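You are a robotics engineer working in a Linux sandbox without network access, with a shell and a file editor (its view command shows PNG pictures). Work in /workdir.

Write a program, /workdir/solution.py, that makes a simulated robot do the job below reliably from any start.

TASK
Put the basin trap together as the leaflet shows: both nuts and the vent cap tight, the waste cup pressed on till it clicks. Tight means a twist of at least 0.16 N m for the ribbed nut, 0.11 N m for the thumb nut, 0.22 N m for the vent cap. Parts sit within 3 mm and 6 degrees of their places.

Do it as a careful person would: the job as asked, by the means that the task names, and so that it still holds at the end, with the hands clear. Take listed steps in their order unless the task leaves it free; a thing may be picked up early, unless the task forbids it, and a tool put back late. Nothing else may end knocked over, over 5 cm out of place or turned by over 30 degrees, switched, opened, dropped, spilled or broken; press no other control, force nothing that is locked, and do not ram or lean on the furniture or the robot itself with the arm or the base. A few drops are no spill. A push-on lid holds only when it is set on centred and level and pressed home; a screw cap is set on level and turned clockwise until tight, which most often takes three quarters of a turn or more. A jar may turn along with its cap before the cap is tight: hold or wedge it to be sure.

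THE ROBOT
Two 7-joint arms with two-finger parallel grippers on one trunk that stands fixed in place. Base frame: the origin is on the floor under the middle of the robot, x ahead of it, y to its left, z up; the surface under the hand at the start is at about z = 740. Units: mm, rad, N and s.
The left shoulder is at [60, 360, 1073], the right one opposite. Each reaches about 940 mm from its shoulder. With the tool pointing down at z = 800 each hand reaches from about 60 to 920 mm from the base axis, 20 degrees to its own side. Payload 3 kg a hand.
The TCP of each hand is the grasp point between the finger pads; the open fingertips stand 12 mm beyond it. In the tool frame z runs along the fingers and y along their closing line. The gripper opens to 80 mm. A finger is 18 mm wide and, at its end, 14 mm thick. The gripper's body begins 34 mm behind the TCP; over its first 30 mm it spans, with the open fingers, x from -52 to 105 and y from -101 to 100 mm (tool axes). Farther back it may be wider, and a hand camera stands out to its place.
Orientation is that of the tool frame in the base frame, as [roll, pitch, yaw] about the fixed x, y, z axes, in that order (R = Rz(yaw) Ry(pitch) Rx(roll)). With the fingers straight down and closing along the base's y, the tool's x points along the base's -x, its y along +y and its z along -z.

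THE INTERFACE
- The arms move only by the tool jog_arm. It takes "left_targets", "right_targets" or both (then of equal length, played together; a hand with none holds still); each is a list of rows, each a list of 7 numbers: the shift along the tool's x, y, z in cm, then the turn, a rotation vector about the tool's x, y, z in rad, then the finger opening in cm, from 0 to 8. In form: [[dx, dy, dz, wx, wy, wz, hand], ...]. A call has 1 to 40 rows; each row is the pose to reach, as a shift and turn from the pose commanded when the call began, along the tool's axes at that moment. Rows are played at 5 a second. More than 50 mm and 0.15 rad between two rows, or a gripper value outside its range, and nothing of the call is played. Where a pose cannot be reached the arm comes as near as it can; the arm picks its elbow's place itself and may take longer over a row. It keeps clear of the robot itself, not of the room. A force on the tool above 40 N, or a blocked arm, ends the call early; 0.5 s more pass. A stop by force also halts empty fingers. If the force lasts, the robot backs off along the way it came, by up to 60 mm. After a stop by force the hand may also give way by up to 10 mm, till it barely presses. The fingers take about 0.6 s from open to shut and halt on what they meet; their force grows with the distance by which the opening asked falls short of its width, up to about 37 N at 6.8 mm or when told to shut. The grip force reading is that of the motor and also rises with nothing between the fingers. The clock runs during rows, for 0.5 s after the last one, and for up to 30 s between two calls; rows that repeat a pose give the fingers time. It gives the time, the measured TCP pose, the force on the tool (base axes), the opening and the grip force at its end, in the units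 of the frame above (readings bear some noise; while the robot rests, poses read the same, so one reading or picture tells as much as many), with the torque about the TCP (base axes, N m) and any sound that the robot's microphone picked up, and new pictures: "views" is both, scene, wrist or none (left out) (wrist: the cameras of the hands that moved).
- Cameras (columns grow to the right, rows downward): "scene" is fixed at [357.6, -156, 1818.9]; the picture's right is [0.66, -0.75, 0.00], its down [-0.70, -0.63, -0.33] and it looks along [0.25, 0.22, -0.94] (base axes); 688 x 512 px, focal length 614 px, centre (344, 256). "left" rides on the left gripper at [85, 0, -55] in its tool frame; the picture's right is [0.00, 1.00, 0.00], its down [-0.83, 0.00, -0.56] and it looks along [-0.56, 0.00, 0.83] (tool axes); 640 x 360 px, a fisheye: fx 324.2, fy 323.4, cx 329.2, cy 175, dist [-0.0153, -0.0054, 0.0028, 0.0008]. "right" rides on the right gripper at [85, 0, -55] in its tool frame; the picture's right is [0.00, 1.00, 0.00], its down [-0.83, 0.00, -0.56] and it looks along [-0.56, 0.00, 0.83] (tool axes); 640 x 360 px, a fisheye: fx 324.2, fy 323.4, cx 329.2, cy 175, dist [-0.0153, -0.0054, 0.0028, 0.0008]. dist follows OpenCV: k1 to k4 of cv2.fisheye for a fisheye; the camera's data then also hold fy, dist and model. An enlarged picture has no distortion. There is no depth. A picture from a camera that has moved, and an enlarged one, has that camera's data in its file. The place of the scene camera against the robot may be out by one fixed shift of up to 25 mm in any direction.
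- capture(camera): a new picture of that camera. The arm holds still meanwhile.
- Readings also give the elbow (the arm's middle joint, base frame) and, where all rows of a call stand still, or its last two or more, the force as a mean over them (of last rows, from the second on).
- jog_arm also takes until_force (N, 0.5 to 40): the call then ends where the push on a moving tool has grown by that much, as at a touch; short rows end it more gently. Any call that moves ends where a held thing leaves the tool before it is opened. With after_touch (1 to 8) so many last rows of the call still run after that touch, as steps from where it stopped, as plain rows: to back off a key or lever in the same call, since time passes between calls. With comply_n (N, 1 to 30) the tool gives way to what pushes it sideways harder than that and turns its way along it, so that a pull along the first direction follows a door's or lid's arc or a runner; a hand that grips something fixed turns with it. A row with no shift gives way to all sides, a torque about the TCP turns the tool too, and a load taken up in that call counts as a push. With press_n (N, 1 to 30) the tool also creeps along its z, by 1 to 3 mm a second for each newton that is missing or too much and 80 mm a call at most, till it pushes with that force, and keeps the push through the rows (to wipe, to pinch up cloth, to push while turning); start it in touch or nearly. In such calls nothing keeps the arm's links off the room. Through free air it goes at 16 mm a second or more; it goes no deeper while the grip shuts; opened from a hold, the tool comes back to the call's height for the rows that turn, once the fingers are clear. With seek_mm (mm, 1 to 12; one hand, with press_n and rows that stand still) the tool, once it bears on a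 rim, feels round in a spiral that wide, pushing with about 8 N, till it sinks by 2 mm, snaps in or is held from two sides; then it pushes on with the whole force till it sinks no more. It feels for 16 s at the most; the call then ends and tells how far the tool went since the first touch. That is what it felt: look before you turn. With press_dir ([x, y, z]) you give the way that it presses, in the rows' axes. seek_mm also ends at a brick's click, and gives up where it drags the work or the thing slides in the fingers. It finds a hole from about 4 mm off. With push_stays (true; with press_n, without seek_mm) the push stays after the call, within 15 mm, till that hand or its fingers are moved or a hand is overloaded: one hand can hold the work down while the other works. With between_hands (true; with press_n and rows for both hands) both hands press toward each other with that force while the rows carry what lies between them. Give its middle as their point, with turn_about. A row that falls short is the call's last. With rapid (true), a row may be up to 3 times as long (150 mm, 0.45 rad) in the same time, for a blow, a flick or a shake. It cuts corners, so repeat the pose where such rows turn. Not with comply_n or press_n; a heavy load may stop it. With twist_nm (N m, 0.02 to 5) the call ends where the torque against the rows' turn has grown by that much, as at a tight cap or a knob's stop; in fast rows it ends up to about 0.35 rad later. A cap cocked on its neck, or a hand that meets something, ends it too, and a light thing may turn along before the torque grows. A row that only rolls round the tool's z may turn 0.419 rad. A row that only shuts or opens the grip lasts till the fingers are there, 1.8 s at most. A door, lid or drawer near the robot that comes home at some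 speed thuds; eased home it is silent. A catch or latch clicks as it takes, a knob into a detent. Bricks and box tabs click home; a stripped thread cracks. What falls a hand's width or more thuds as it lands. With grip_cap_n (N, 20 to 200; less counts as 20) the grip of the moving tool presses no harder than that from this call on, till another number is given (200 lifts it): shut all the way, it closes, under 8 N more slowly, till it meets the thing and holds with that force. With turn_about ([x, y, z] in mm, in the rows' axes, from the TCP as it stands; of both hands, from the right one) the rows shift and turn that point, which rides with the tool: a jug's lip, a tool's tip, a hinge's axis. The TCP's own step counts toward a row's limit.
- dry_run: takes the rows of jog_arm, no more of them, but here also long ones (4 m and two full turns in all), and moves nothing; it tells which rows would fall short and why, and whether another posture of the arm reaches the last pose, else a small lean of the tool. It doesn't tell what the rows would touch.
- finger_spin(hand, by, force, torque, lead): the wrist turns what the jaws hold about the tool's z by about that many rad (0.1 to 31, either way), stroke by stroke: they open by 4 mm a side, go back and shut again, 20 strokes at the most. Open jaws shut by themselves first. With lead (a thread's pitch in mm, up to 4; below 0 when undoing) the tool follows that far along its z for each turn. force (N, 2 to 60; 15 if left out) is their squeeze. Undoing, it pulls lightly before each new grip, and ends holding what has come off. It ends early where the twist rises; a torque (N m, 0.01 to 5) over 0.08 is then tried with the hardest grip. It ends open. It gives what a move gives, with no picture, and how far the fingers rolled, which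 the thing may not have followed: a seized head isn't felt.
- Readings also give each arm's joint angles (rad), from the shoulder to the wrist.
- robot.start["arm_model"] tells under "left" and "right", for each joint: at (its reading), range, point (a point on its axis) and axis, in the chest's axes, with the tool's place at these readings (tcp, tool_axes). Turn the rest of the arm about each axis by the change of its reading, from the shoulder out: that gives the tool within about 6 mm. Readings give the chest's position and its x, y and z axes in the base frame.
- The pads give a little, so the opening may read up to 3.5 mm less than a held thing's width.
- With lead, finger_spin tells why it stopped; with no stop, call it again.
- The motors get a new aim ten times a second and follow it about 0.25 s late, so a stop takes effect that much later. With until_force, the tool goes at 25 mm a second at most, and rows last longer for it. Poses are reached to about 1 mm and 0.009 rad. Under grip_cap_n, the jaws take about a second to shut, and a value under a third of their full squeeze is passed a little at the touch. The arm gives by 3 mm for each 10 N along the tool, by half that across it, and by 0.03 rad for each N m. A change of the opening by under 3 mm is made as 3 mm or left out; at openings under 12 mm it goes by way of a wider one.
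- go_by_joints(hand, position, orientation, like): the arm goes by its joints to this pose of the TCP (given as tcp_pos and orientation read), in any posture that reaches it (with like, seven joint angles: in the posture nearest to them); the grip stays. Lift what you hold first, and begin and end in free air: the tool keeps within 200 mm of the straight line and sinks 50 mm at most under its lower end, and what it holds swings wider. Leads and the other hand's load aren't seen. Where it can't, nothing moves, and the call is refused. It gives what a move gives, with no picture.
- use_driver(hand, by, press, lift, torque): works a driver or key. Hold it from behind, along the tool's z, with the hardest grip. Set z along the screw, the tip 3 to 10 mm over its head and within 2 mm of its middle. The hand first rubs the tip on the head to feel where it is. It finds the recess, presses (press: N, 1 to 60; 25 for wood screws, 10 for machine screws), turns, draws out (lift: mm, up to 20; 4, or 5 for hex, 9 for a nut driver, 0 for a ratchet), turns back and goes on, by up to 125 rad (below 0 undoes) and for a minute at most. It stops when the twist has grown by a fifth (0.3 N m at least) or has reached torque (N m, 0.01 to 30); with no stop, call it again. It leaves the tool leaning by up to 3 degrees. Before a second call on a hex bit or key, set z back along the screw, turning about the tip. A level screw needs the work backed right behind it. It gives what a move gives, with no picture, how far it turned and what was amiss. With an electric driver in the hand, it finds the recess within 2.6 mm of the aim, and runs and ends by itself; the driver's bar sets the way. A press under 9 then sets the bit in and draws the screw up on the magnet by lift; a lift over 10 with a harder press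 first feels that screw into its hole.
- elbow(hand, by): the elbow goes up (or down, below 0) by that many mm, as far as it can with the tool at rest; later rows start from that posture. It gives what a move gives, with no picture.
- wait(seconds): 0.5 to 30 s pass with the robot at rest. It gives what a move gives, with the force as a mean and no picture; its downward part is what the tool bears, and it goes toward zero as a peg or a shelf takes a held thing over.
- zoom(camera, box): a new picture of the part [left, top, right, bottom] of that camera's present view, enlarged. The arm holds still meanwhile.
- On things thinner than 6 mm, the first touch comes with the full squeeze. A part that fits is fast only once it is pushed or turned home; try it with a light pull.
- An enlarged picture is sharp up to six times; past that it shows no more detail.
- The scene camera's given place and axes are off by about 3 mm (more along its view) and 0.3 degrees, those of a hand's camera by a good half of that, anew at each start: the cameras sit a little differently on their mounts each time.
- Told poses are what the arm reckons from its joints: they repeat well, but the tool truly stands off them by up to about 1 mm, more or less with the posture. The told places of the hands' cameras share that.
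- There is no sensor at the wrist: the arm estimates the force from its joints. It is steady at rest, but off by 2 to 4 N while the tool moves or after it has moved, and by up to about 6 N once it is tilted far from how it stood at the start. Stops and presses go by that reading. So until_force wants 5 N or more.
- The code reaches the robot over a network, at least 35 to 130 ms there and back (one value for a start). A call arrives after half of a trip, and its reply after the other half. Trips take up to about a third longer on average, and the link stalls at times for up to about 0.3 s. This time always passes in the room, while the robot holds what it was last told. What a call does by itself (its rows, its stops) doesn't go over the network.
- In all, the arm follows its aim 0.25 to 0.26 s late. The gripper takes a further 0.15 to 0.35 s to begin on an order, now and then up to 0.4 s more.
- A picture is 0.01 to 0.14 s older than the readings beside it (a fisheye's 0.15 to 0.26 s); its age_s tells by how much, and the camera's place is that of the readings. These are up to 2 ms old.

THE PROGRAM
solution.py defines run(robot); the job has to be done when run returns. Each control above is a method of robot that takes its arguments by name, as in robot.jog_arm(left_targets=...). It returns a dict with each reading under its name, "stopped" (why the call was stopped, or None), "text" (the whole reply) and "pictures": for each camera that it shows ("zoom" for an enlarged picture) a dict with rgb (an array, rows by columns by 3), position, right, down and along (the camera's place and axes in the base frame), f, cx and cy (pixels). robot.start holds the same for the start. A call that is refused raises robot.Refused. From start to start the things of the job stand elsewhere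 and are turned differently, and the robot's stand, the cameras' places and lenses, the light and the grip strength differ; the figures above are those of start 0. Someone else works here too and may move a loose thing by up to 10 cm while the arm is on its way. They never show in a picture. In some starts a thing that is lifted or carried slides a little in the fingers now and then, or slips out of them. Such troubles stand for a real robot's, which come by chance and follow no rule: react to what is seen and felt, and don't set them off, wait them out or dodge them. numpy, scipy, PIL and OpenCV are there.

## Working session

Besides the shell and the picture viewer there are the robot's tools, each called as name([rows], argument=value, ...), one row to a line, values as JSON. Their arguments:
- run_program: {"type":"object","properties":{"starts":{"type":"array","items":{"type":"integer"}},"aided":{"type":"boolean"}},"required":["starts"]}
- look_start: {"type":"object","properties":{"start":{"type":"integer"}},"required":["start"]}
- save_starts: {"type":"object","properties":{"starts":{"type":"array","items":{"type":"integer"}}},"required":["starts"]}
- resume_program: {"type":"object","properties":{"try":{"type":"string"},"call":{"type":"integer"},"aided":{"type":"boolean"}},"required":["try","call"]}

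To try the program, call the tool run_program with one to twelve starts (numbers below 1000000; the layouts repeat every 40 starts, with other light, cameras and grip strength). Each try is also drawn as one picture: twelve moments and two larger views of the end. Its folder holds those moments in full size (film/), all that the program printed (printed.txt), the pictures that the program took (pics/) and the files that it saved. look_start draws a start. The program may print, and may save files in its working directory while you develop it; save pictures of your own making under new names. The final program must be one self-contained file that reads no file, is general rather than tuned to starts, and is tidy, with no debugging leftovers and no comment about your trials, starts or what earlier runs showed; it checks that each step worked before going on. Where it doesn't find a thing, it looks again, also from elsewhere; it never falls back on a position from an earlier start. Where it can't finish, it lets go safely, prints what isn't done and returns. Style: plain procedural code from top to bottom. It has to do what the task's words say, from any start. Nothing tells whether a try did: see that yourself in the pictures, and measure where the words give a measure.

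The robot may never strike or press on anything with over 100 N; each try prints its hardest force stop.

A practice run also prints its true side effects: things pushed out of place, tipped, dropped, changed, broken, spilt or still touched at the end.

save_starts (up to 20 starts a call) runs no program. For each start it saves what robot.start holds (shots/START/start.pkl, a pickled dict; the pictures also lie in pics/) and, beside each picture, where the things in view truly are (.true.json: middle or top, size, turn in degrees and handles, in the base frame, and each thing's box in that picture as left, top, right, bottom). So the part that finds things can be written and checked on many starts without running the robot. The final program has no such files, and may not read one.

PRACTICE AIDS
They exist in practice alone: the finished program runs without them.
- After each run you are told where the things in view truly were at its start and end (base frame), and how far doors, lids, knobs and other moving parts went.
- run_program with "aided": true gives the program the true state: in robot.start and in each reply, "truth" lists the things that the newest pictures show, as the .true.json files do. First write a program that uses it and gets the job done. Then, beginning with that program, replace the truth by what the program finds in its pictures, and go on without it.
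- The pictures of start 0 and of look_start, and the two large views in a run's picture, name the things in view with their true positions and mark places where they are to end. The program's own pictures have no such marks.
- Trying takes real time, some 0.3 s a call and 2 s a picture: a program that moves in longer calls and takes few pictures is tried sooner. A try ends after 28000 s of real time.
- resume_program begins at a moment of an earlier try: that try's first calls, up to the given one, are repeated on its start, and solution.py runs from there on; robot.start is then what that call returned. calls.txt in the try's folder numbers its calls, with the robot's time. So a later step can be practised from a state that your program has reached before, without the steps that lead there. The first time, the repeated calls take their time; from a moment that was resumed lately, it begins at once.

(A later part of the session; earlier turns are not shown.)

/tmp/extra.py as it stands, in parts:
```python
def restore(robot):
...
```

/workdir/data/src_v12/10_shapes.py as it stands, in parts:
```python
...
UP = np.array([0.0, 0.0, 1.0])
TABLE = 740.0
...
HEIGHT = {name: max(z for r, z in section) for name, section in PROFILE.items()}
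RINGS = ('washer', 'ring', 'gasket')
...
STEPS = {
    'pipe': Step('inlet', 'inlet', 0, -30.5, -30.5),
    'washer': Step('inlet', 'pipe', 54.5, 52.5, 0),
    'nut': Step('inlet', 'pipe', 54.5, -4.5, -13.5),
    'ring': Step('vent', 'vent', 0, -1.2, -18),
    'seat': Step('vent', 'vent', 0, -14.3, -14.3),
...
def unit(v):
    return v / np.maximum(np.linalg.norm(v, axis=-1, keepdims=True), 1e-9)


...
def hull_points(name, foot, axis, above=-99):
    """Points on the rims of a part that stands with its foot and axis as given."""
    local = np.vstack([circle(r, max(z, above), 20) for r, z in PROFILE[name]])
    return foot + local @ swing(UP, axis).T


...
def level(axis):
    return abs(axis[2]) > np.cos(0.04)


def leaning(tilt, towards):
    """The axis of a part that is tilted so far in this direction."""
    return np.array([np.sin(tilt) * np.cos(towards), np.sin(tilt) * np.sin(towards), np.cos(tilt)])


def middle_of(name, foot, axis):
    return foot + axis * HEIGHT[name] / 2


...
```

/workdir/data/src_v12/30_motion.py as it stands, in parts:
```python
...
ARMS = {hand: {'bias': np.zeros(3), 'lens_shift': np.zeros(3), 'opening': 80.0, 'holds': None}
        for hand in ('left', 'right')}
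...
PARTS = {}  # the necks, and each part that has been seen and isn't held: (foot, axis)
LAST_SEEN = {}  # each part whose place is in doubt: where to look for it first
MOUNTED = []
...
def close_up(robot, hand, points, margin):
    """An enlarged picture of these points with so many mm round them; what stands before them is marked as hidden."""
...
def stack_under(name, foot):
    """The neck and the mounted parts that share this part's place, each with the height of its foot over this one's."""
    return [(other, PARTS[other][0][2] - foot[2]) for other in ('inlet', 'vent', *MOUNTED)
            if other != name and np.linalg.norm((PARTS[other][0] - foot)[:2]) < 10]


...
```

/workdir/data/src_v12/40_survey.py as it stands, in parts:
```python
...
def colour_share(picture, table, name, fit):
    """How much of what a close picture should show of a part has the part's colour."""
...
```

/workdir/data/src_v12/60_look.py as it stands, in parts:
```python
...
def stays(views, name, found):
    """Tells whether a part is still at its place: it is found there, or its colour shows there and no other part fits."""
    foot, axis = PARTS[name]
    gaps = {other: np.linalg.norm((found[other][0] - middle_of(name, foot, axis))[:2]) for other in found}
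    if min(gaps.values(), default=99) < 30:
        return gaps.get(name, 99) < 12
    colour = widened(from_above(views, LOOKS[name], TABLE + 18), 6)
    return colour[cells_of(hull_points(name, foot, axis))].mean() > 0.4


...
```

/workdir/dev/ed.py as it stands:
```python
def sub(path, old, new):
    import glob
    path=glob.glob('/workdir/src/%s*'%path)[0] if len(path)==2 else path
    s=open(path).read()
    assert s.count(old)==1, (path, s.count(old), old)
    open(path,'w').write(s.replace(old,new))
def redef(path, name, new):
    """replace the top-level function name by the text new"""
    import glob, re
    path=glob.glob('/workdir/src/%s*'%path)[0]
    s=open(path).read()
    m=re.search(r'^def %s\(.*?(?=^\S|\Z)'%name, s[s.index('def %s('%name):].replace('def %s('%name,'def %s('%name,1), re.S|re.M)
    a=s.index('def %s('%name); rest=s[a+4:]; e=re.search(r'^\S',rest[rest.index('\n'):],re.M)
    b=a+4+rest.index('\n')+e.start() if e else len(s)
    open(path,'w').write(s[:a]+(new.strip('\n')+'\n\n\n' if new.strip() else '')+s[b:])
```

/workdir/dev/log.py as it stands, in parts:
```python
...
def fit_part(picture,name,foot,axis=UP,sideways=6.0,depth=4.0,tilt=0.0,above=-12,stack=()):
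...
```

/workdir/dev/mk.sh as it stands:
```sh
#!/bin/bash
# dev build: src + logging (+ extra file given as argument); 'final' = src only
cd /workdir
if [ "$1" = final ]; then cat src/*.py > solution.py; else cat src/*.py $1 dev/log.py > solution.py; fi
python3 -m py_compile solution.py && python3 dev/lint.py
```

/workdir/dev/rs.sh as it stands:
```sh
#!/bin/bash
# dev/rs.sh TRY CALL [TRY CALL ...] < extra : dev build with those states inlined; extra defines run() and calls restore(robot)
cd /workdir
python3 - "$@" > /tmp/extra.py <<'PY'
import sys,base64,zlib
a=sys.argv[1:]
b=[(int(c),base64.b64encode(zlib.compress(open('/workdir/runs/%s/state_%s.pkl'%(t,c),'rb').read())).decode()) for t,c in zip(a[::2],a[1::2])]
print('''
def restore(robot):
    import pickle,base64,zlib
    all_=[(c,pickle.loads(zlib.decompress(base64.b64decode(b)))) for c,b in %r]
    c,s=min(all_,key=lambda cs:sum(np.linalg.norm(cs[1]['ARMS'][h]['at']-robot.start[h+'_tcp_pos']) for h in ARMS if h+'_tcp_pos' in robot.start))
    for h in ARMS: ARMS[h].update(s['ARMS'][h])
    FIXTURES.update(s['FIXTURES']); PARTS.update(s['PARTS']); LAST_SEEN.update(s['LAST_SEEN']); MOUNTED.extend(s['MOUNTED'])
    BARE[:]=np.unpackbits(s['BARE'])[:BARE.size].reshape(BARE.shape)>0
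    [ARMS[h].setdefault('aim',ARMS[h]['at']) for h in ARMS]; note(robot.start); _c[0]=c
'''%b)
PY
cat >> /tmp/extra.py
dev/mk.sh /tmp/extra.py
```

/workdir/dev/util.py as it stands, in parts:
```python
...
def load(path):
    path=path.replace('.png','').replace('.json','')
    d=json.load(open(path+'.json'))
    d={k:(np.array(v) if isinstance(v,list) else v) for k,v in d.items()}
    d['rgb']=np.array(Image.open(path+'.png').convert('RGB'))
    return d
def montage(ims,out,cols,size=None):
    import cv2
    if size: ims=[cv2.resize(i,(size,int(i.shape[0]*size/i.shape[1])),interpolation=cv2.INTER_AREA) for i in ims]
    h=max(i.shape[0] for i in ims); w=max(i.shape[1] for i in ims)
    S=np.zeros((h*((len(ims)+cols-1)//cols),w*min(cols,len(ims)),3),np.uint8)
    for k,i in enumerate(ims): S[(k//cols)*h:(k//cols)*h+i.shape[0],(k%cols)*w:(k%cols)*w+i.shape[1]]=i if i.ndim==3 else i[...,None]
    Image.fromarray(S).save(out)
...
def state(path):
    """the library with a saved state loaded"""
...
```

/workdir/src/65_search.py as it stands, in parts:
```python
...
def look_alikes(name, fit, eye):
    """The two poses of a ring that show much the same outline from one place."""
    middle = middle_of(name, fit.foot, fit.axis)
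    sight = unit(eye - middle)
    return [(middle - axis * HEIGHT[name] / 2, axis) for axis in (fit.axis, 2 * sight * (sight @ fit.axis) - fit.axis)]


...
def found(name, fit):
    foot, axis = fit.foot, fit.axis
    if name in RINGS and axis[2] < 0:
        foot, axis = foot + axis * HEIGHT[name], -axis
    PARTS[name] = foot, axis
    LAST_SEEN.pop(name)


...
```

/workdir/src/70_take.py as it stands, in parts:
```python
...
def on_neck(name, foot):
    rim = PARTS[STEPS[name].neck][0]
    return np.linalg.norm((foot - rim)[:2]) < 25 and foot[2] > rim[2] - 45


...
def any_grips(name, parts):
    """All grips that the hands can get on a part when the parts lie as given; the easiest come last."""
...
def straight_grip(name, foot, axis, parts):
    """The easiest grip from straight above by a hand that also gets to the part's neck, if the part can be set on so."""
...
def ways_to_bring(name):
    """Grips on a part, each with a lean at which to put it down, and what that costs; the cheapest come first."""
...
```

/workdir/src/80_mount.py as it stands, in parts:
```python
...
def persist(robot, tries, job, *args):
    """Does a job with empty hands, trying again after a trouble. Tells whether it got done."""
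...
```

```bash
cd /workdir; OMP_NUM_THREADS=1 timeout 560 python3 dev/t_exam.py neg 26 | grep -v "grid+" | cut -c1-150; cat /tmp/mv1.txt | cut -c1-200
```

```text
053_start400 703 strainer 0
   old n4 0s | off 425 tilt 162 share 0.29 sup -44 col 0.96 | off 398 tilt 28 share 0.30 sup -59 col 0.05
   grid n30 13s | off 395 tilt 56 share 0.55 sup -9 col 0.47 | off 395 tilt 56 share 0.55 sup -9 col 0.47
053_start402 293 nut 0
   old n6 0s | off 652 tilt 92 share 0.46 sup -16 col 0.82 | off 660 tilt 155 share 0.47 sup -31 col 0.82
   grid n30 14s | off 651 tilt 134 share 0.48 sup -12 col 0.91 | off 659 tilt 154 share 0.54 sup -24 col 0.85
053_start402 657 cup 133
   old n10 0s | off 798 tilt 160 share 0.45 sup -32 col 0.55 | off 798 tilt 160 share 0.45 sup -32 col 0.55
   grid n30 19s | off 795 tilt 142 share 0.54 sup -18 col 0.63 | off 795 tilt 142 share 0.54 sup -18 col 0.63
053_start402 672 cup 133
   old n10 0s | off 883 tilt 121 share 0.37 sup -64 col 0.74 | off 857 tilt 58 share 0.38 sup -68 col 0.72
   grid n30 20s | off 861 tilt 93 share 0.46 sup -41 col 0.64 | off 861 tilt 93 share 0.46 sup -41 col 0.64
053_start402 706 cup 133
   old n10 0s | off 870 tilt 103 share 0.33 sup -66 col 0.84 | off 855 tilt 61 share 0.33 sup -105 col 0.84
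   grid n30 20s | off 873 tilt 83 share 0.40 sup -59 col 0.51 | off 851 tilt 77 share 0.43 sup -66 col 0.50
053_start402 743 cup 133
   old n10 0s | off 799 tilt 161 share 0.41 sup -47 col 0.34 | off 812 tilt 106 share 0.41 sup -50 col 0.43
   grid n30 21s | off 797 tilt 143 share 0.52 sup -22 col 0.71 | off 797 tilt 143 share 0.52 sup -22 col 0.71
053_start402 772 cup 133
   old n10 0s | off 913 tilt 106 share 0.26 sup -69 col 0.31 | off 912 tilt 80 share 0.31 sup -75 col 0.50
   grid n30 20s | off 931 tilt 76 share 0.44 sup -50 col 0.56 | off 931 tilt 76 share 0.44 sup -50 col 0.56
053_start404 1158 cover 90
   old n6 0s | off 325 tilt 12 share 0.91 sup 35 col 0.67 | off 325 tilt 12 share 0.91 sup 35 col 0.67
   grid n30 13s | off 325 tilt 12 share 0.89 sup 33 col 0.67 | off 326 tilt 66 share 0.95 sup 31 col 0.77
053_start404 1214 cover 90
   old n6 0s | off 326 tilt 12 share 0.86 sup 30 col 0.69 | off 326 tilt 12 share 0.86 sup 30 col 0.69
   grid n30 14s | off 327 tilt 53 share 0.97 sup 33 col 0.72 | off 327 tilt 53 share 0.97 sup 33 col 0.72
053_start405 85 pipe 90
   old n6 0s | off 956 tilt 160 share 0.47 sup -25 col 0.77 | off 956 tilt 160 share 0.47 sup -25 col 0.77
   grid n30 16s | off 966 tilt 31 share 0.64 sup -8 col 0.88 | off 966 tilt 31 share 0.64 sup -8 col 0.88
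053_start405 129 pipe 90
   old n6 0s | off 745 tilt 60 share 0.94 sup 8 col 0.23 | off 745 tilt 60 share 0.94 sup 8 col 0.23
   grid n30 8s | off 768 tilt 142 share 0.55 sup -5 col 0.18 | off 768 tilt 142 share 0.55 sup -5 col 0.18
053_start405 158 pipe 90
   old n10 0s | off 942 tilt 154 share 0.46 sup -28 col 0.72 | off 942 tilt 154 share 0.46 sup -28 col 0.72
   grid n30 15s | off 941 tilt 135 share 0.69 sup 14 col 0.80 | off 941 tilt 135 share 0.69 sup 14 col 0.80
053_start405 183 pipe 90
   old n6 0s | off 957 tilt 160 share 0.45 sup -28 col 0.79 | off 957 tilt 160 share 0.45 sup -28 col 0.79
   grid n30 17s | off 950 tilt 144 share 0.64 sup 4 col 0.85 | off 966 tilt 31 share 0.72 sup 1 col 0.89
053_start405 227 pipe 90
   old n6 0s | off 957 tilt 161 share 0.42 sup -28 col 0.79 | off 957 tilt 161 share 0.42 sup -28 col 0.79
   grid n30 15s | off 950 tilt 144 share 0.66 sup 6 col 0.84 | off 950 tilt 144 share 0.66 sup 6 col 0.84
053_start406 781 thumb 0
   old n10 0s | off 167 tilt 70 share 0.80 sup 18 col 0.91 | off 167 tilt 70 share 0.80 sup 18 col 0.91
   grid n30 11s | off 166 tilt 66 share 0.76 sup 5 col 0.93 | off 166 tilt 66 share 0.76 sup 5 col 0.93
053_start406 852 thumb 0
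   old n10 0s | off 167 tilt 70 share 0.77 sup 6 col 0.89 | off 167 tilt 70 share 0.77 sup 6 col 0.89
   grid n30 10s | off 165 tilt 65 share 0.78 sup 12 col 0.93 | off 165 tilt 115 share 0.84 sup 7 col 0.92
053_start406 902 cover 96
   old n6 0s | off 614 tilt 20 share 0.38 sup -23 col 0.79 | off 602 tilt 105 share 0.43 sup -25 col 0.46
   grid n30 13s | off 602 tilt 90 share 0.67 sup 12 col 0.60 | off 602 tilt 90 share 0.67 sup 12 col 0.60
053_start406 939 cover 94
   old n6 0s | off 201 tilt 11 share 0.96 sup 41 col 0.76 | off 201 tilt 11 share 0.96 sup 41 col 0.76
   grid n30 13s | off 202 tilt 11 share 0.86 sup 29 col 0.76 | off 201 tilt 13 share 0.86 sup 20 col 0.76
053_start406 1003 cover 93
   old n6 0s | off 193 tilt 11 share 0.90 sup 34 col 0.73 | off 193 tilt 11 share 0.90 sup 34 col 0.73
   grid n30 13s | off 194 tilt 12 share 0.90 sup 30 col 0.72 | off 195 tilt 68 share 0.96 sup 30 col 0.77
053_start411 649 thumb 0
   old n10 0s | off 98 tilt 87 share 0.51 sup -12 col 0.82 | off 98 tilt 87 share 0.51 sup -12 col 0.82
   grid n30 10s | off 97 tilt 90 share 0.61 sup 2 col 0.94 | off 95 tilt 84 share 0.64 sup -2 col 0.75
053_start411 718 thumb 0
   old n10 0s | off 102 tilt 90 share 0.45 sup -13 col 0.81 | off 102 tilt 90 share 0.45 sup -13 col 0.81
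   grid n30 11s | off 97 tilt 94 share 0.65 sup 1 col 0.96 | off 97 tilt 81 share 0.66 sup -3 col 0.92
053_start411 796 cover 86
   old n6 0s | off 793 tilt 34 share 0.27 sup -35 col 0.85 | off 786 tilt 158 share 0.30 sup -81 col 0.84
   grid n30 13s | off 776 tilt 101 share 0.71 sup 10 col 0.76 | off 776 tilt 101 share 0.71 sup 10 col 0.76
055_start446 228 strainer 0
   old n4 0s | off 466 tilt 153 share 0.28 sup -42 col 0.52 | off 471 tilt 180 share 0.28 sup -48 col 0.39
   grid n30 10s | off 461 tilt 86 share 0.43 sup -25 col 0.49 | off 472 tilt 30 share 0.43 sup -44 col 0.58
055_start446 317 strainer 0
   old n4 0s | off 467 tilt 151 share 0.32 sup -39 col 0.53 | off 467 tilt 151 share 0.32 sup -39 col 0.53
   grid n30 13s | off 464 tilt 93 share 0.42 sup -25 col 0.34 | off 461 tilt 123 share 0.43 sup -34 col 0.63
055_start488 305 strainer 19
   old n4 0s | off 607 tilt 157 share 0.30 sup -44 col 0.70 | off 607 tilt 157 share 0.30 sup -44 col 0.70
   grid n30 13s | off 610 tilt 122 share 0.37 sup -32 col 0.50 | off 610 tilt 76 share 0.44 sup -33 col 0.66
085_start33 337 nut 34
   old n10 0s | off 883 tilt 74 share 0.24 sup -72 col 0.02 | off 883 tilt 74 share 0.24 sup -72 col 0.02
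   grid n30 16s | off 880 tilt 65 share 0.67 sup -1 col 0.18 | off 880 tilt 65 share 0.67 sup -1 col 0.18
9 thumb [ 635. -163.] trap [540. -28.] reach 607 ok  5s
18 cap [ 713. -177.] trap [786.  71.] reach 677 ok  8s
18 cap [ 710. -234.] trap [786.  71.] reach 661 ok  9s
14 pipe [824. -28.] trap [642. -28.] reach 833 ok  9s
14 cap [811. -68.] trap [642. -28.] reach 806 ok  8s
7 cover [ 494. -402.] trap [ 537. -229.] reach 435 ok  8s
19 thumb [613. -44.] trap [639. 122.] reach 636 ok  8s
236 0
```

```bash
cd /workdir; cat > /tmp/e.py <<'E'
import sys; sys.path.insert(0,'dev')
from ed import *
redef('65','examine','''
def best_fit(picture, hand, name, fits):
    """Of these fits to a hand's picture, the best that lies on its edges, has the part's colour and is over the table."""
    for fit in sorted(fits, key=lambda fit: -fit.support):
        if (fit.share > 0.72 and hull_points(name, fit.foot, fit.axis)[:, 2].min() > TABLE - 5
                and colour_share(picture, ARMS[hand]['table tint'], name, fit) > 0.35):
            return fit


def examine(robot, hand, name, guesses):
    """The fit that a close picture bears out best, starting from these guesses at a part's foot and axis; None if none.

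    A loose part may lean on something, so in the end it is also tried at tilts at which it would not rest alone."""
    picture = close_up(robot, hand, np.vstack([hull_points(name, *guess) for guess in guesses]), 12)
    fits = [fit_part(picture, name, foot, axis, 8, 5, tilt, -99, stack_under(name, foot))
            for foot, axis in guesses for tilt in ((0, 0.3) if level(axis) else (0.3,))]
    loose = not on_neck(name, guesses[0][0])
    if loose and name in RINGS:
        fits += [fit_part(picture, name, foot, axis, 5, 12, 0.2, -99, stack_under(name, foot))
                 for foot, axis in look_alikes(name, max(fits, key=lambda fit: fit.support), picture['position'])]
    if loose and not best_fit(picture, hand, name, fits):
        middle = middle_of(name, *guesses[0]) + UP * 4
        axes = [leaning(tilt, 2 * np.pi * k / count) for tilt, count in ((0.6, 6), (1.15, 9), (2, 9), (2.55, 6))
                for k in range(count)]
        fits = [fit_part(picture, name, middle - axis * HEIGHT[name] / 2, axis, 8, 10, 0.3, -99) for axis in axes]
        fits = [fit for fit in fits if fit.support > 15]
    return best_fit(picture, hand, name, fits)
''')
E
python3 /tmp/e.py
cat > /tmp/t33.py <<'E'
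import sys,pickle; sys.path.insert(0,'dev')
import util, numpy as np, t_exam
c=[c for c in t_exam.cases if c['run']=='085_start33' and c['call']==144][0]; p,ds=t_exam.load(c)
L=util.state('085_start33/state_128.pkl'); globals().update(L)
L['close_up']=lambda *a:p
fit=examine(None,'left','nut',[(ds[0]['foot'],ds[0]['axis'])]); print(fit)
PARTS['nut']=fit.foot,fit.axis; LAST_SEEN.clear()
print(hull_points('nut',*PARTS['nut'])[:,2].min())
g=any_grips('nut',PARTS); print(len(g))
for w in ways_to_bring('nut')[:5]: print(round(w[0],1),w[1].hand,w[1].at,w[1].axes[:,2],w[1].axes[:,1],round(w[1].ease,1),w[3])
E
python3 /tmp/t33.py; sed -n '112,156p' runs/085_start71/log.txt | cut -c1-230
```

```text
Fit(foot=array([723.52, 378.23, 753.6 ]), axis=array([-0.53, -0.14,  0.84]), share=np.float64(0.9544402180776745), support=np.float64(76.11982334852217))
739.4159082636501
48
-9.7 left [715.52 376.19 769.13] [-0. -0. -1.] [-0.25  0.97  0.  ] 21.1 -0.6000000000000001
-9.6 left [715.23 376.12 769.11] [ 0.1   0.02 -1.  ] [-0.25  0.97  0.  ] 20.7 -0.5000000000000001
-9.5 left [716.38 376.41 769.  ] [-0.29 -0.07 -0.96] [-0.25  0.97  0.  ] 21.3 -0.9
-9.5 left [714.94 376.04 769.07] [ 0.19  0.05 -0.98] [-0.25  0.97  0.  ] 20.3 -0.40000000000000013
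-9.4 left [714.66 375.97 769.  ] [ 0.29  0.07 -0.96] [-0.25  0.97  0.  ] 19.9 -0.30000000000000004
[156 t465] !! TROUBLE in mount the red ring slipped out of the fingers
[156 t465] == mount ring
[156 t465] == search ring
[163 t476]   -> ring[816, 451, 757]0.63 float[482, 50, 740]0.89 cap[718, -147, 740]0.82 gasket[799, 378, 757]0.72 strainer[480, -201, 740]0.52
[165 t482]   FIT 28 examine ring [812.96 450.66 761.96] d(tool) [0.1 0.  5.6] tilt [  4.4 -16. ] up 17 share 0.98 sup 88 col 0.94  true [812.0, 450.0, 765.0] tilt 17
[165 t482]   FIT 29 examine ring [812.96 450.65 761.96] d(tool) [0.6 0.4 5.5] tilt [  4.4 -15.9] up 17 share 0.98 sup 87 col 0.94  true [812.0, 450.0, 765.0] tilt 17
[165 t482]   FIT 30 examine ring [812.97 450.64 761.94] d(tool) [-0.5 -0.1  5.6] tilt [  4.4 -15.9] up 17 share 0.97 sup 86 col 0.94  true [812.0, 450.0, 765.0] tilt 17
[165 t482]   FIT 31 examine ring [813.11 450.05 756.42] d(tool) [ 1.7 -2.5  0.6] tilt [ 0.1 -0.1] up 0 share 0.46 sup -40 col 0.82  true [812.0, 450.0, 765.0] tilt 17
[165 t482]   FIT 32 examine ring [812.96 450.65 761.95] d(tool) [ 2.2 -2.2 -4.9] tilt [  4.4 -15.9] up 17 share 0.99 sup 89 col 0.94  true [812.0, 450.0, 765.0] tilt 17
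[165 t482]   FIT 33 examine ring [811.82 449.79 766.73] d(tool) [-0.4  0.8  5.2] tilt [-4.4 15.9] up 163 share 0.99 sup 88 col 0.94  true [812.0, 450.0, 765.0] tilt 17
[165 t482]   FIT 34 examine ring [811.81 449.79 766.75] d(tool) [-0.9  0.5  5.1] tilt [-4.4 15.9] up 163 share 0.98 sup 87 col 0.95  true [812.0, 450.0, 765.0] tilt 17
[165 t482]   FIT 35 examine ring [811.81 449.79 766.74] d(tool) [0.2 0.9 5.2] tilt [-4.4 15.9] up 163 share 0.98 sup 87 col 0.95  true [812.0, 450.0, 765.0] tilt 17
[165 t482]   FIT 36 examine ring [812.96 450.65 761.95] d(tool) [ 0.  0. -0.] tilt [  4.4 -15.9] up 17 share 0.99 sup 89 col 0.94  true [812.0, 450.0, 765.0] tilt 17
[165 t482]   FIT 37 examine ring [812.8  450.76 762.26] d(tool) [2.2 1.4 1.2] tilt [51.8 16.4] up 71 share 0.83 sup 23 col 0.91  true [812.0, 450.0, 765.0] tilt 17
[165 t482]   -> (array([812.96, 450.65, 763.27]), array([-0.23, -0.17,  0.96]))
[167 t491]   FIT 38 aim_at ring [812.37 450.69 761.68] d(tool) [ 0.6 -0.8  1.4] tilt [-0.3  0.3] up 17 share 0.97 sup 77 col 0.91  true [812.0, 450.0, 765.0] tilt 17
[168 t493] take<mount  l [819.2 464.8 794.7] w 20.6 F [-1.6  1.1  0.7]  
[169 t494] take<mount  l [819.2 464.9 782.6] w 20.6 F [-1.   0.1  0.8] {'until_force': 5} ['TOUCH']
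[170 t496] take<mount  l [819.9 464.9 783.9] w 20.6 F [-0.1 -0.1  1.9]  
[171 t497] take<mount  l [819.8 464.6 784.3] w 0.0 F [0.1 0.  2.8]  
[172 t499] take<mount  l [819.8 464.7 784.3] w 21.0 F [0.2 0.  2.8]  
[173 t500] take<mount  l [819.4 465.1 808.7] w 21.0 F [ 0.3 -1.   0.7]  
[173 t500] !! TROUBLE in mount the red ring is not where it should be
[173 t500] == mount ring
[173 t500] == search ring
[180 t512]   -> ring[816, 451, 757]0.65 float[483, 52, 740]0.89 cap[718, -144, 740]0.72 gasket[799, 378, 757]0.71
[182 t519]   FIT 39 examine ring [812.85 450.97 762.04] d(tool) [0.4 0.1 5.5] tilt [  4.4 -15.4] up 17 share 0.98 sup 87 col 0.95  true [812.0, 450.0, 765.0] tilt 17
[182 t519]   FIT 40 examine ring [812.85 450.97 762.04] d(tool) [ 0.2 -0.3  5.4] tilt [  4.4 -15.4] up 17 share 0.99 sup 87 col 0.95  true [812.0, 450.0, 765.0] tilt 17
[182 t519]   FIT 41 examine ring [812.86 450.97 762.01] d(tool) [0.5 0.3 5.6] tilt [  4.5 -15.3] up 16 share 0.98 sup 86 col 0.95  true [812.0, 450.0, 765.0] tilt 17
[182 t519]   FIT 42 examine ring [813.05 450.34 756.64] d(tool) [ 1.9 -2.3  0.3] tilt [0.1 0.4] up 0 share 0.51 sup -29 col 0.81  true [812.0, 450.0, 765.0] tilt 17
[182 t519]   FIT 43 examine ring [812.85 450.97 762.03] d(tool) [ 2.5 -1.9 -5. ] tilt [  4.4 -15.4] up 17 share 0.98 sup 86 col 0.95  true [812.0, 450.0, 765.0] tilt 17
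[182 t519]   FIT 44 examine ring [811.71 450.12 766.82] d(tool) [-0.2  1.   5.2] tilt [-4.4 15.4] up 163 share 0.99 sup 88 col 0.96  true [812.0, 450.0, 765.0] tilt 17
[182 t519]   FIT 45 examine ring [811.7  450.13 766.83] d(tool) [-1.3 -0.2  5. ] tilt [-4.4 15.4] up 163 share 0.99 sup 88 col 0.96  true [812.0, 450.0, 765.0] tilt 17
[182 t519]   FIT 46 examine ring [811.26 450.8  766.94] d(tool) [-0.7 -0.5  5. ] tilt [-6.7 14.5] up 164 share 0.74 sup 29 col 0.88  true [812.0, 450.0, 765.0] tilt 17
[182 t519]   FIT 47 examine ring [811.7  450.13 766.83] d(tool) [ 0. -0. -0.] tilt [-4.4 15.4] up 163 share 0.98 sup 86 col 0.96  true [812.0, 450.0, 765.0] tilt 17
[182 t519]   FIT 48 examine ring [810.   455.   763.92] d(tool) [2.3 1.4 1.4] tilt [-52.  -16.2] up 108 share 0.83 sup 23 col 0.93  true [812.0, 450.0, 765.0] tilt 17
[182 t519]   -> (array([812.86, 450.97, 763.23]), array([-0.23, -0.17,  0.96]))
[184 t527]   FIT 49 aim_at ring [812.33 451.22 761.82] d(tool) [0.8 0.1 1.3] tilt [0.2 0. ] up 17 share 0.99 sup 84 col 0.92  true [812.0, 450.0, 765.0] tilt 17
[185 t529] take<mount  l [805.7 469.4 792.3] w 21.0 F [-0.8  0.4  1.1]  
[186 t531] take<mount  l [806.  469.5 780.2] w 21.0 F [-0.6 -0.1  0.3] {'until_force': 5} ['TOUCH']
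[187 t532] take<mount  l [805.6 468.4 781.3] w 21.0 F [-1.3 -0.7  0.3]  
[188 t533] take<mount  l [806.8 468.9 781.8] w 0.0 F [-0.6  0.2  0. ]  
[189 t535] take<mount  l [806.8 468.8 781.8] w 21.0 F [-0.4  0.  -0.1]  
[190 t536] take<mount  l [806.1 468.6 807.3] w 21.0 F [0.8 2.1 1. ]  
[190 t536] !! TROUBLE in mount the red ring is not where it should be
```

```bash
cd /workdir; python3 - <<'E'
import sys; sys.path.insert(0,'dev')
import util,glob,numpy as np
from PIL import Image
fs=[glob.glob('runs/085_start71/fit_%03d_*.jpg'%k)[0] for k in (28,38,49,60)]
util.montage([np.array(Image.open(f)) for f in fs],'/tmp/m.png',2,480)
E
grep -E "take<mount.*(until_force| w 0)|^\[.*-> ring" runs/085_start71/log.txt | tail -24 | cut -c1-150; grep -m1 -o "strainer\[[^]]*\]" runs/085_start71/log.txt; grep -m1 "'board'" runs/085_start71/log.txt
```

```text
[101 t276] take<mount  l [788.4 313.9 768.7] w 15.4 F [-1.1 -0.6  4. ] {'until_force': 5} ['TOUCH']
[124 t315] take<mount  l [480.3 170.  769.1] w 64.8 F [-0.6  0.2  2.5] {'until_force': 8} 
[152 t458] take<mount  l [824.9 537.5 768.3] w 15.4 F [-3.8 -1.4  3. ] {'until_force': 5} 
[163 t476]   -> ring[816, 451, 757]0.63 float[482, 50, 740]0.89 cap[718, -147, 740]0.82 gasket[799, 378, 757]0.72 strainer[480, -201, 740]0.52
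[169 t494] take<mount  l [819.2 464.9 782.6] w 20.6 F [-1.   0.1  0.8] {'until_force': 5} ['TOUCH']
[171 t497] take<mount  l [819.8 464.6 784.3] w 0.0 F [0.1 0.  2.8]  
[180 t512]   -> ring[816, 451, 757]0.65 float[483, 52, 740]0.89 cap[718, -144, 740]0.72 gasket[799, 378, 757]0.71
[186 t531] take<mount  l [806.  469.5 780.2] w 21.0 F [-0.6 -0.1  0.3] {'until_force': 5} ['TOUCH']
[188 t533] take<mount  l [806.8 468.9 781.8] w 0.0 F [-0.6  0.2  0. ]  
[197 t548]   -> ring[817, 452, 757]0.64 float[484, 52, 740]0.88 cap[720, -144, 740]0.71 gasket[799, 378, 757]0.71
[203 t565] take<mount  l [828.4 454.5 783. ] w 21.0 F [-1.   1.6  1. ] {'until_force': 5} ['TOUCH']
[205 t568] take<mount  l [828.2 455.  784.2] w 0.0 F [-0.8  0.4  0.4]  
[214 t582]   -> ring[816, 453, 757]0.63 float[483, 52, 740]0.88 gasket[799, 378, 757]0.70
[220 t602] take<mount  l [827.6 441.7 780.7] w 21.0 F [-1.4  0.   1.6] {'until_force': 5} ['TOUCH']
[222 t605] take<mount  l [827.6 441.8 781.8] w 0.0 F [-0.7  0.3  1.2]  
[231 t620]   -> ring[817, 453, 757]0.65 float[483, 52, 740]0.89 cap[717, -144, 740]0.72 gasket[799, 378, 757]0.71
[237 t636] take<mount  l [820.6 467.5 782.6] w 20.6 F [-0.1 -0.2  1. ] {'until_force': 5} ['TOUCH']
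[239 t639] take<mount  l [820.6 467.7 783.8] w 0.0 F [1.1 1.4 0.2]  
[249 t655]   -> ring[811, 444, 757]0.66 float[484, 52, 740]0.89 gasket[799, 378, 757]0.71
[255 t675] take<mount  l [817.5 427.1 778.6] w 20.6 F [-0.2  1.8  2. ] {'until_force': 5} ['TOUCH']
[257 t678] take<mount  l [817.6 427.2 780.3] w 0.0 F [ 0.3 -0.2  1.4]  
[266 t692]   -> ring[811, 444, 757]0.65 float[484, 52, 740]0.89 cap[718, -144, 740]0.72 gasket[799, 378, 757]0.71
[272 t712] take<mount  l [790.4 459.4 776.5] w 20.6 F [0.6 0.5 2. ] {'until_force': 5} ['TOUCH']
[274 t714] take<mount  l [789.8 457.4 777.6] w 0.0 F [-0.2  0.4  1.3]  
strainer[827, 461, 757]
[21 t53]   -> {'trap': ([642.0, 122.0], 0.0), 'board': ([810.0, 416.0], -0.31), 'leaflet': ([963.0, 11.0], 0.24)}
```

View /tmp/m.png

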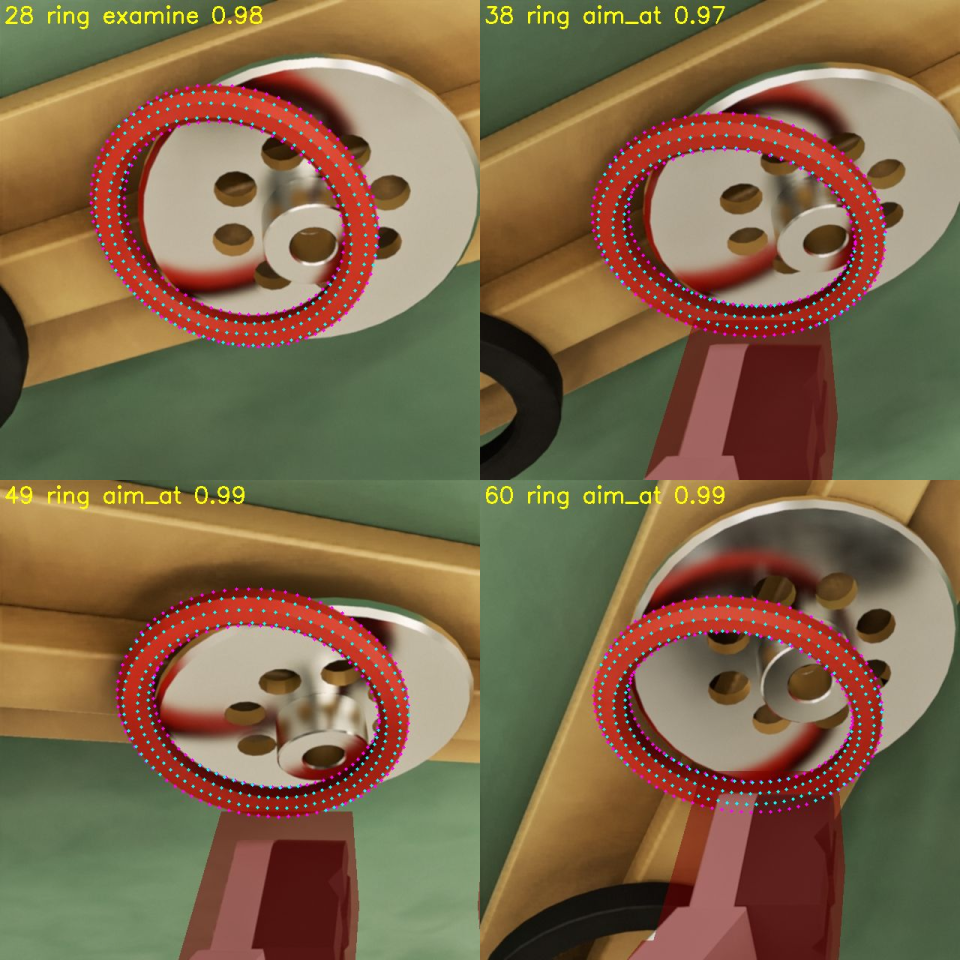

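```bash
cd /workdir; cat > /tmp/t71.py <<'E'
import sys,pickle; sys.path.insert(0,'dev')
import util, numpy as np
L=util.state('085_start71/state_156.pkl'); globals().update(L)
print(PARTS['strainer'], PARTS['gasket'])
LAST_SEEN.clear()
PARTS['ring']=np.array([812.96, 450.65, 762.]), unit(np.array([-0.23, -0.17,  0.96]))
for tag in ('known','unknown'):
    if tag=='unknown': del PARTS['strainer']
    print(tag,'straight',straight_grip('ring',*PARTS['ring'],PARTS))
    g=any_grips('ring',PARTS); print(len(g))
    for x in g[-6:]: print('  ',x.hand,x.at,x.axes[:,2],x.axes[:,1],round(x.ease,1))
E
python3 /tmp/t71.py; sed -n '/^def sits/,/^def set_on/p' src/80_mount.py | head -0; ls runs/085_start71/view_0*.pkl | wc -l
```

```text
(array([827., 461., 757.]), array([0., 0., 1.])) (array([802., 380., 757.]), array([0., 0., 1.]))
known straight None
4
   left [833.15 444.1  778.17] [-0.05  0.56 -0.83] [-1.  -0.1  0. ] 12.9
   left [833.   443.58 778.09] [-0.04  0.56 -0.83] [1.   0.07 0.  ] 15.3
   left [832.07 443.14 778.9 ] [ 0.03  0.39 -0.92] [-1.    0.07  0.  ] 16.6
   left [831.9  442.66 778.8 ] [ 0.04  0.39 -0.92] [ 1.   -0.09  0.  ] 18.3
unknown straight Pose(hand='left', at=array([821.56, 463.63, 780.65]), axes=array([[-0.78,  0.59,  0.23],
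       [ 0.62,  0.76,  0.17],
       [-0.08,  0.28, -0.96]]), ease=np.float64(33.469569732642704))
826
   left [826.02 458.69 780.85] [ 0.23  0.17 -0.96] [0.81 0.52 0.28] 25.7
   left [815.8  466.89 779.85] [ 0.23  0.17 -0.96] [0.3  0.92 0.24] 25.7
   left [822.31 464.21 780.9 ] [ 0.17  0.13 -0.98] [0.6  0.77 0.21] 25.7
   left [823.98 461.34 780.83] [ 0.23  0.17 -0.96] [0.71 0.65 0.28] 25.7
   left [818.8  465.5  780.32] [ 0.23  0.17 -0.96] [0.45 0.86 0.26] 25.7
   left [821.56 463.63 780.65] [ 0.23  0.17 -0.96] [0.59 0.76 0.28] 25.7
29
```

```bash
cd /workdir; cat > /tmp/e.py <<'E'
import sys; sys.path.insert(0,'dev')
from ed import *
sub('60','''    """Tells whether a part is still at its place: it is found there, or its colour shows there and no other part fits."""
    foot, axis = PARTS[name]
    gaps = {other: np.linalg.norm((found[other][0] - middle_of(name, foot, axis))[:2]) for other in found}
''','''    """Tells whether a part is still at its place: it is found there, or its colour shows there and no other part fits.

    A ring that fits there may lie on top of it."""
    foot, axis = PARTS[name]
    gaps = {other: np.linalg.norm((found[other][0] - middle_of(name, foot, axis))[:2]) for other in found
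            if other == name or other not in RINGS}
''')
E
python3 /tmp/e.py; dev/rs.sh 085_start71 156 085_start33 128 085_start75 216 <<'E'
def run(robot):
    restore(robot)
    name = next(n for n in STEPS if n not in MOUNTED)
    persist(robot, 5, mount, name)
    for hand in ARMS: persist(robot, 2, park, hand)
E
```

```text
unused: []
longest line 16690
```

resume_program(try="085_start71", call=156, aided=true)

```text
start 71: the program ran to its end; ended at 573 s after 46 calls; force stops 1, the hardest at 40 N; side effects: none; picture: runs/090_start71/film.png
truly, at the start (base frame, mm): inlet pipe middle [486.0, 464.0, 782.0], turned 79.0 degrees; blue washer middle [773.0, 303.0, 761.0], turned -107.0 degrees; red ring middle [844.0, 532.0, 759.0], turned -107.0 degrees; valve seat middle [583.0, -234.0, 752.0], turned -89.0 degrees; valve float middle [578.0, -27.0, 756.0], turned -114.0 degrees; black gasket middle [796.0, 378.0, 760.0], turned -107.0 degrees; strainer middle [821.0, 459.0, 762.0], turned -107.0 degrees; drain cover middle [481.0, -194.0, 751.0], turned -165.0 degrees; ribbed nut middle [760.0, 134.0, 753.0], turned -123.0 degrees; vent cap middle [716.0, -152.0, 761.0], turned -118.0 degrees; waste cup middle [442.0, 371.0, 774.0], turned 171.0 degrees; thumb nut middle [634.0, -161.0, 746.0], turned 174.0 degrees; leaflet middle [961.0, 10.0, 873.0], turned -75.0 degrees
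truly, at the end (base frame, mm): inlet pipe middle [640.0, 164.0, 877.0], turned -88.0 degrees; red ring middle [641.0, 75.0, 870.0], turned -53.0 degrees; valve seat middle [583.0, -234.0, 752.0], turned -89.0 degrees; valve float middle [480.0, 48.0, 756.0], turned -64.0 degrees; black gasket middle [796.0, 378.0, 760.0], turned -107.0 degrees; strainer middle [819.0, 459.0, 762.0], turned -106.0 degrees; drain cover middle [481.0, -194.0, 751.0], turned -165.0 degrees; ribbed nut middle [640.0, 165.0, 864.0], turned -153.0 degrees; vent cap middle [716.0, -152.0, 761.0], turned -118.0 degrees; waste cup middle [442.0, 371.0, 774.0], turned 171.0 degrees; thumb nut middle [634.0, -161.0, 746.0], turned 174.0 degrees
```

resume_program(try="085_start33", call=128, aided=true)

```text
start 33: the program ran to its end; ended at 561 s after 59 calls; force stops 0; side effects: none; picture: runs/091_start33/film.png
truly, at the start (base frame, mm): inlet pipe middle [609.0, 272.0, 782.0], turned -108.0 degrees; blue washer middle [753.0, 306.0, 761.0], turned -91.0 degrees; red ring middle [758.0, 546.0, 759.0], turned -91.0 degrees; valve seat middle [597.0, 38.0, 752.0], turned 0.0 degrees; valve float middle [663.0, -50.0, 756.0], turned -165.0 degrees; black gasket middle [755.0, 384.0, 760.0], turned -91.0 degrees; strainer middle [756.0, 469.0, 762.0], turned -91.0 degrees; drain cover middle [727.0, -303.0, 751.0], turned 46.0 degrees; ribbed nut middle [561.0, 465.0, 753.0], turned 45.0 degrees; vent cap middle [534.0, -79.0, 761.0], turned 63.0 degrees; waste cup middle [554.0, 179.0, 774.0], turned 117.0 degrees; thumb nut middle [590.0, 89.0, 746.0], turned -155.0 degrees
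truly, at the end (base frame, mm): inlet pipe middle [690.0, 165.0, 877.0], turned -179.0 degrees; blue washer middle [690.0, 165.0, 869.0], turned -101.0 degrees; red ring middle [758.0, 546.0, 759.0], turned -91.0 degrees; valve seat middle [597.0, 38.0, 752.0], turned 0.0 degrees; valve float middle [509.0, 51.0, 756.0], turned -176.0 degrees; black gasket middle [757.0, 388.0, 760.0], turned -97.0 degrees; strainer middle [756.0, 469.0, 762.0], turned -91.0 degrees; drain cover middle [660.0, -128.0, 751.0], turned 62.0 degrees; ribbed nut middle [690.0, 165.0, 864.0], turned -153.0 degrees; vent cap middle [534.0, -79.0, 761.0], turned 63.0 degrees; waste cup middle [554.0, 179.0, 774.0], turned 117.0 degrees; thumb nut middle [590.0, 89.0, 746.0], turned -155.0 degrees
```

resume_program(try="085_start75", call=216, aided=true)

```text
start 75: the program ran to its end; ended at 774 s after 52 calls; force stops 1, the hardest at 40 N; side effects: none; picture: runs/092_start75/film.png
truly, at the start (base frame, mm): inlet pipe middle [548.0, -17.0, 782.0], turned -92.0 degrees; blue washer middle [772.0, 239.0, 761.0], turned -96.0 degrees; red ring middle [797.0, 477.0, 759.0], turned -96.0 degrees; valve seat middle [796.0, -201.0, 752.0], turned -57.0 degrees; valve float middle [638.0, -118.0, 756.0], turned -11.0 degrees; black gasket middle [780.0, 316.0, 760.0], turned -96.0 degrees; strainer middle [789.0, 401.0, 762.0], turned -96.0 degrees; drain cover middle [550.0, -89.0, 751.0], turned -84.0 degrees; ribbed nut middle [576.0, 383.0, 753.0], turned 95.0 degrees; vent cap middle [797.0, -79.0, 761.0], turned 87.0 degrees; waste cup middle [552.0, 298.0, 774.0], turned -11.0 degrees; thumb nut middle [583.0, -181.0, 746.0], turned 60.0 degrees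; ribbed board middle [784.0, 356.0, 748.0], turned -96.0 degrees
truly, at the end (base frame, mm): inlet pipe middle [690.0, 64.0, 877.0], turned 149.0 degrees; blue washer middle [690.0, 65.0, 869.0], turned -46.0 degrees; red ring middle [690.0, -24.0, 870.0], turned 174.0 degrees; valve float middle [690.0, -24.0, 891.0], turned -21.0 degrees; black gasket middle [780.0, 316.0, 760.0], turned -96.0 degrees; strainer middle [789.0, 401.0, 762.0], turned -96.0 degrees; drain cover middle [550.0, -89.0, 751.0], turned -84.0 degrees; ribbed nut middle [690.0, 65.0, 864.0], turned 78.0 degrees; vent cap middle [690.0, -25.0, 893.0], turned 107.0 degrees; waste cup middle [552.0, 298.0, 774.0], turned -11.0 degrees; thumb nut middle [583.0, -181.0, 746.0], turned 60.0 degrees
```

```bash
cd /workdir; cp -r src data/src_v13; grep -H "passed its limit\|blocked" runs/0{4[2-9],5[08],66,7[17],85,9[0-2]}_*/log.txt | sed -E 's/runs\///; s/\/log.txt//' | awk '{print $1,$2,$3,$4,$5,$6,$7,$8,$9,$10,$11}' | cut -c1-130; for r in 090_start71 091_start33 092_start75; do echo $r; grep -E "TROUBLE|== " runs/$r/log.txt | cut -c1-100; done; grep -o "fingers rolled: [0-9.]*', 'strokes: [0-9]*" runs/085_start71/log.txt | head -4
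```

```text
042_start138:[236 t634] spin<screw_tight finger_spin l [790.7 26.5 915.7] w 44.9 F
043_start178:[150 t358] set_on<mount l [789.7 116.6 891.8] w 50.6 F [-2.7
044_start164:[286 t571] put_down<clear_away l [608.9 153.4 753.8] w 5.1 F [
044_start164:[490 t905] put_down<clear_away l [608.9 155.4 754.1] w 5.1 F [-2.9
044_start168:[1214 t2450] take<fetch r [523.6 -67.1 752.4] w 15.7 F [
044_start172:[1260 t2500] press_down<mount l [639.9 16.8 886.2] w 34.7 F [-1.
044_start179:[201 t389] take<fetch l [491.8 362. 752.4] w 15.6 F [0.9
044_start201:[432 t822] take<fetch r [ 403.9 -126.4 752.4] w 14.8 F
046_start204:[270 t518] put_down<clear_away l [609.3 154.6 753.8] w 5.3 F [-1.5
046_start212:[145 t308] take<fetch r [ 492.1 -125. 752.2] w 15.1 F
046_start214:[670 t1375] take<fetch r [461. -40.5 752.2] w 15.4 F [-0.9
046_start214:[1294 t2700] put_down<bring l [492.8 -51.2 756.2] w 4.4 F [-0.2
046_start214:[1577 t3278] take<fetch r [462.7 -38. 752.1] w 15.0 F [
046_start242:[561 t1042] let_go_small<set_on r [521.9 18.2 932.7] w 7.7 F [1.2
046_start245:[142 t303] take<fetch l [438.8 51.1 752.1] w 15.3 F [-0.5
046_start245:[252 t490] put_down<clear_away l [437.4 51.1 753.9] w 5.1 F [-0.1
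046_start245:[342 t647] take<fetch l [439.5 51.1 752. ] w 14.8 F
050_start298:[274 t681] spin<set_on finger_spin l [789.8 24.6 917.6] w 45.2 F
050_start298:[281 t700] spin<screw_tight finger_spin l [790.6 26.1 916.3] w 45.2 F
058_start578:[96 t265] take<bring l [934.5 238.7 785.5] w 55.9 F [
085_start73:[344 t1192] unwind<spin l [696.9 187.5 981. ] w 36.7 F
085_start75:[147 t390] spin<screw_tight finger_spin l [690. 65.5 885.4] w 64.9 F
090_start71:[182 t537] take<mount l [529.3 151.4 751.9] w 17.1 F [-0.5
090_start71
[156 t0] == mount ring
[156 t0] == search ring
[165 t485] == bring ring
[198 t563] == in_place ring
091_start33
[128 t0] == mount nut
[128 t0] == search nut
[144 t355] == bring nut
[183 t551] == in_place nut
092_start75
[216 t0] == mount cap
[216 t0] == search cap
[225 t589] == bring cap
[263 t762] == in_place cap
fingers rolled: 3.002', 'strokes: 2
fingers rolled: 15.708', 'strokes: 6
fingers rolled: 0.035', 'strokes: 2
```

```bash
cd /workdir; grep -E "^\[(16[5-9]|17[0-9]|18[0-5]) " runs/090_start71/log.txt | grep -v "FIT.*examine" | cut -c1-270; cat runs/085_start71/calls.txt | sed -n '145,147p' | cut -c1-200
```

```text
[165 t485]   -> (array([812.91, 450.61, 763.28]), array([-0.23, -0.17,  0.96]))
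[165 t485] == bring ring
[167 t505]   FIT 11 aim_at ring [812.51 450.72 761.56] d(tool) [-0.7 -0.4  1.6] tilt [ 8.1 -7.6] up 16 share 0.96 sup 28 col 0.92  true [812.0, 450.0, 765.0] tilt 17
[168 t507] take<bring  l [829.4 437.5 792.6] w 20.6 F [ 1.8 -0.4  2. ]  
[169 t509] take<bring  l [829.8 437.5 776.7] w 20.6 F [1.2 1.1 1.7] {'until_force': 5} ['TOUCH']
[170 t510] take<bring  l [828.6 437.9 777.7] w 20.6 F [2.  0.1 0.5]  
[171 t512] take<bring  l [828.6 438.3 778.7] w 4.2 F [1.4 0.2 4.9]  
[172 t514] take<bring  l [828.5 438.4 803. ] w 3.8 F [ 0.5 -0.5  0.7]  
[174 t522] put_down<bring  l [519.6 158.3 756.9] w 3.8 F [0.6 0.2 0.3] {'until_force': 6} ['TOUCH']
[175 t524] loosen<let_go  l [518.5 157.7 756.9] w 10.1 F [-0.3 -0.1 -0.6]  
[176 t526] loosen<let_go  l [518.5 157.7 756. ] w 10.1 F [ 1.  -0.7  1.8] {'until_force': 6} ['TOUCH']
[177 t528] let_go<put_down  l [518.7 158.7 756.2] w 17.1 F [ 1.2 -1.8  0.5]  
[178 t529] let_go<put_down  l [519.3 158.6 781.9] w 17.1 F [-0.5 -0.4  0.5]  
[178 t529]   -> True
[180 t533]   FIT 12 aim_at ring [515.7  136.64 739.68] d(tool) [-5.1  0.4  0.3] tilt [-0.1  0.2] up 0 share 0.99 sup 72 col 0.94  true [515.0, 136.0, 742.0] tilt 0
[181 t535] take<mount  l [528.3 151.  765.8] w 17.1 F [ 0.   0.9 -0.3]  
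[182 t537] take<mount  l [529.3 151.4 751.9] w 17.1 F [-0.5  0.4  1.5] {'until_force': 5} ['stopped in row 5 (left hand): the force on the tool passed its limit at 40 N (the readings are from after the stop); the commanded pose is now the measured one']
[183 t538] take<mount  l [529.3 151.4 753.1] w 17.1 F [ 0.8 -0.6 -0.7]  
[184 t540] take<mount  l [528.5 152.8 753. ] w 5.6 F [-0.1 -0.1  1.8]  
[185 t541] take<mount  l [528.8 152.1 778. ] w 5.6 F [-1.   0.3 -0.1]  
145 444.5 s jog_arm
146 447.1 s jog_arm
147 447.2 s zoom
```

```bash
cd /workdir; dev/mk.sh final && cp solution.py data/final_v13.py; dev/mk.sh
```

```text
unused: []
longest line 124
unused: []
longest line 124
```

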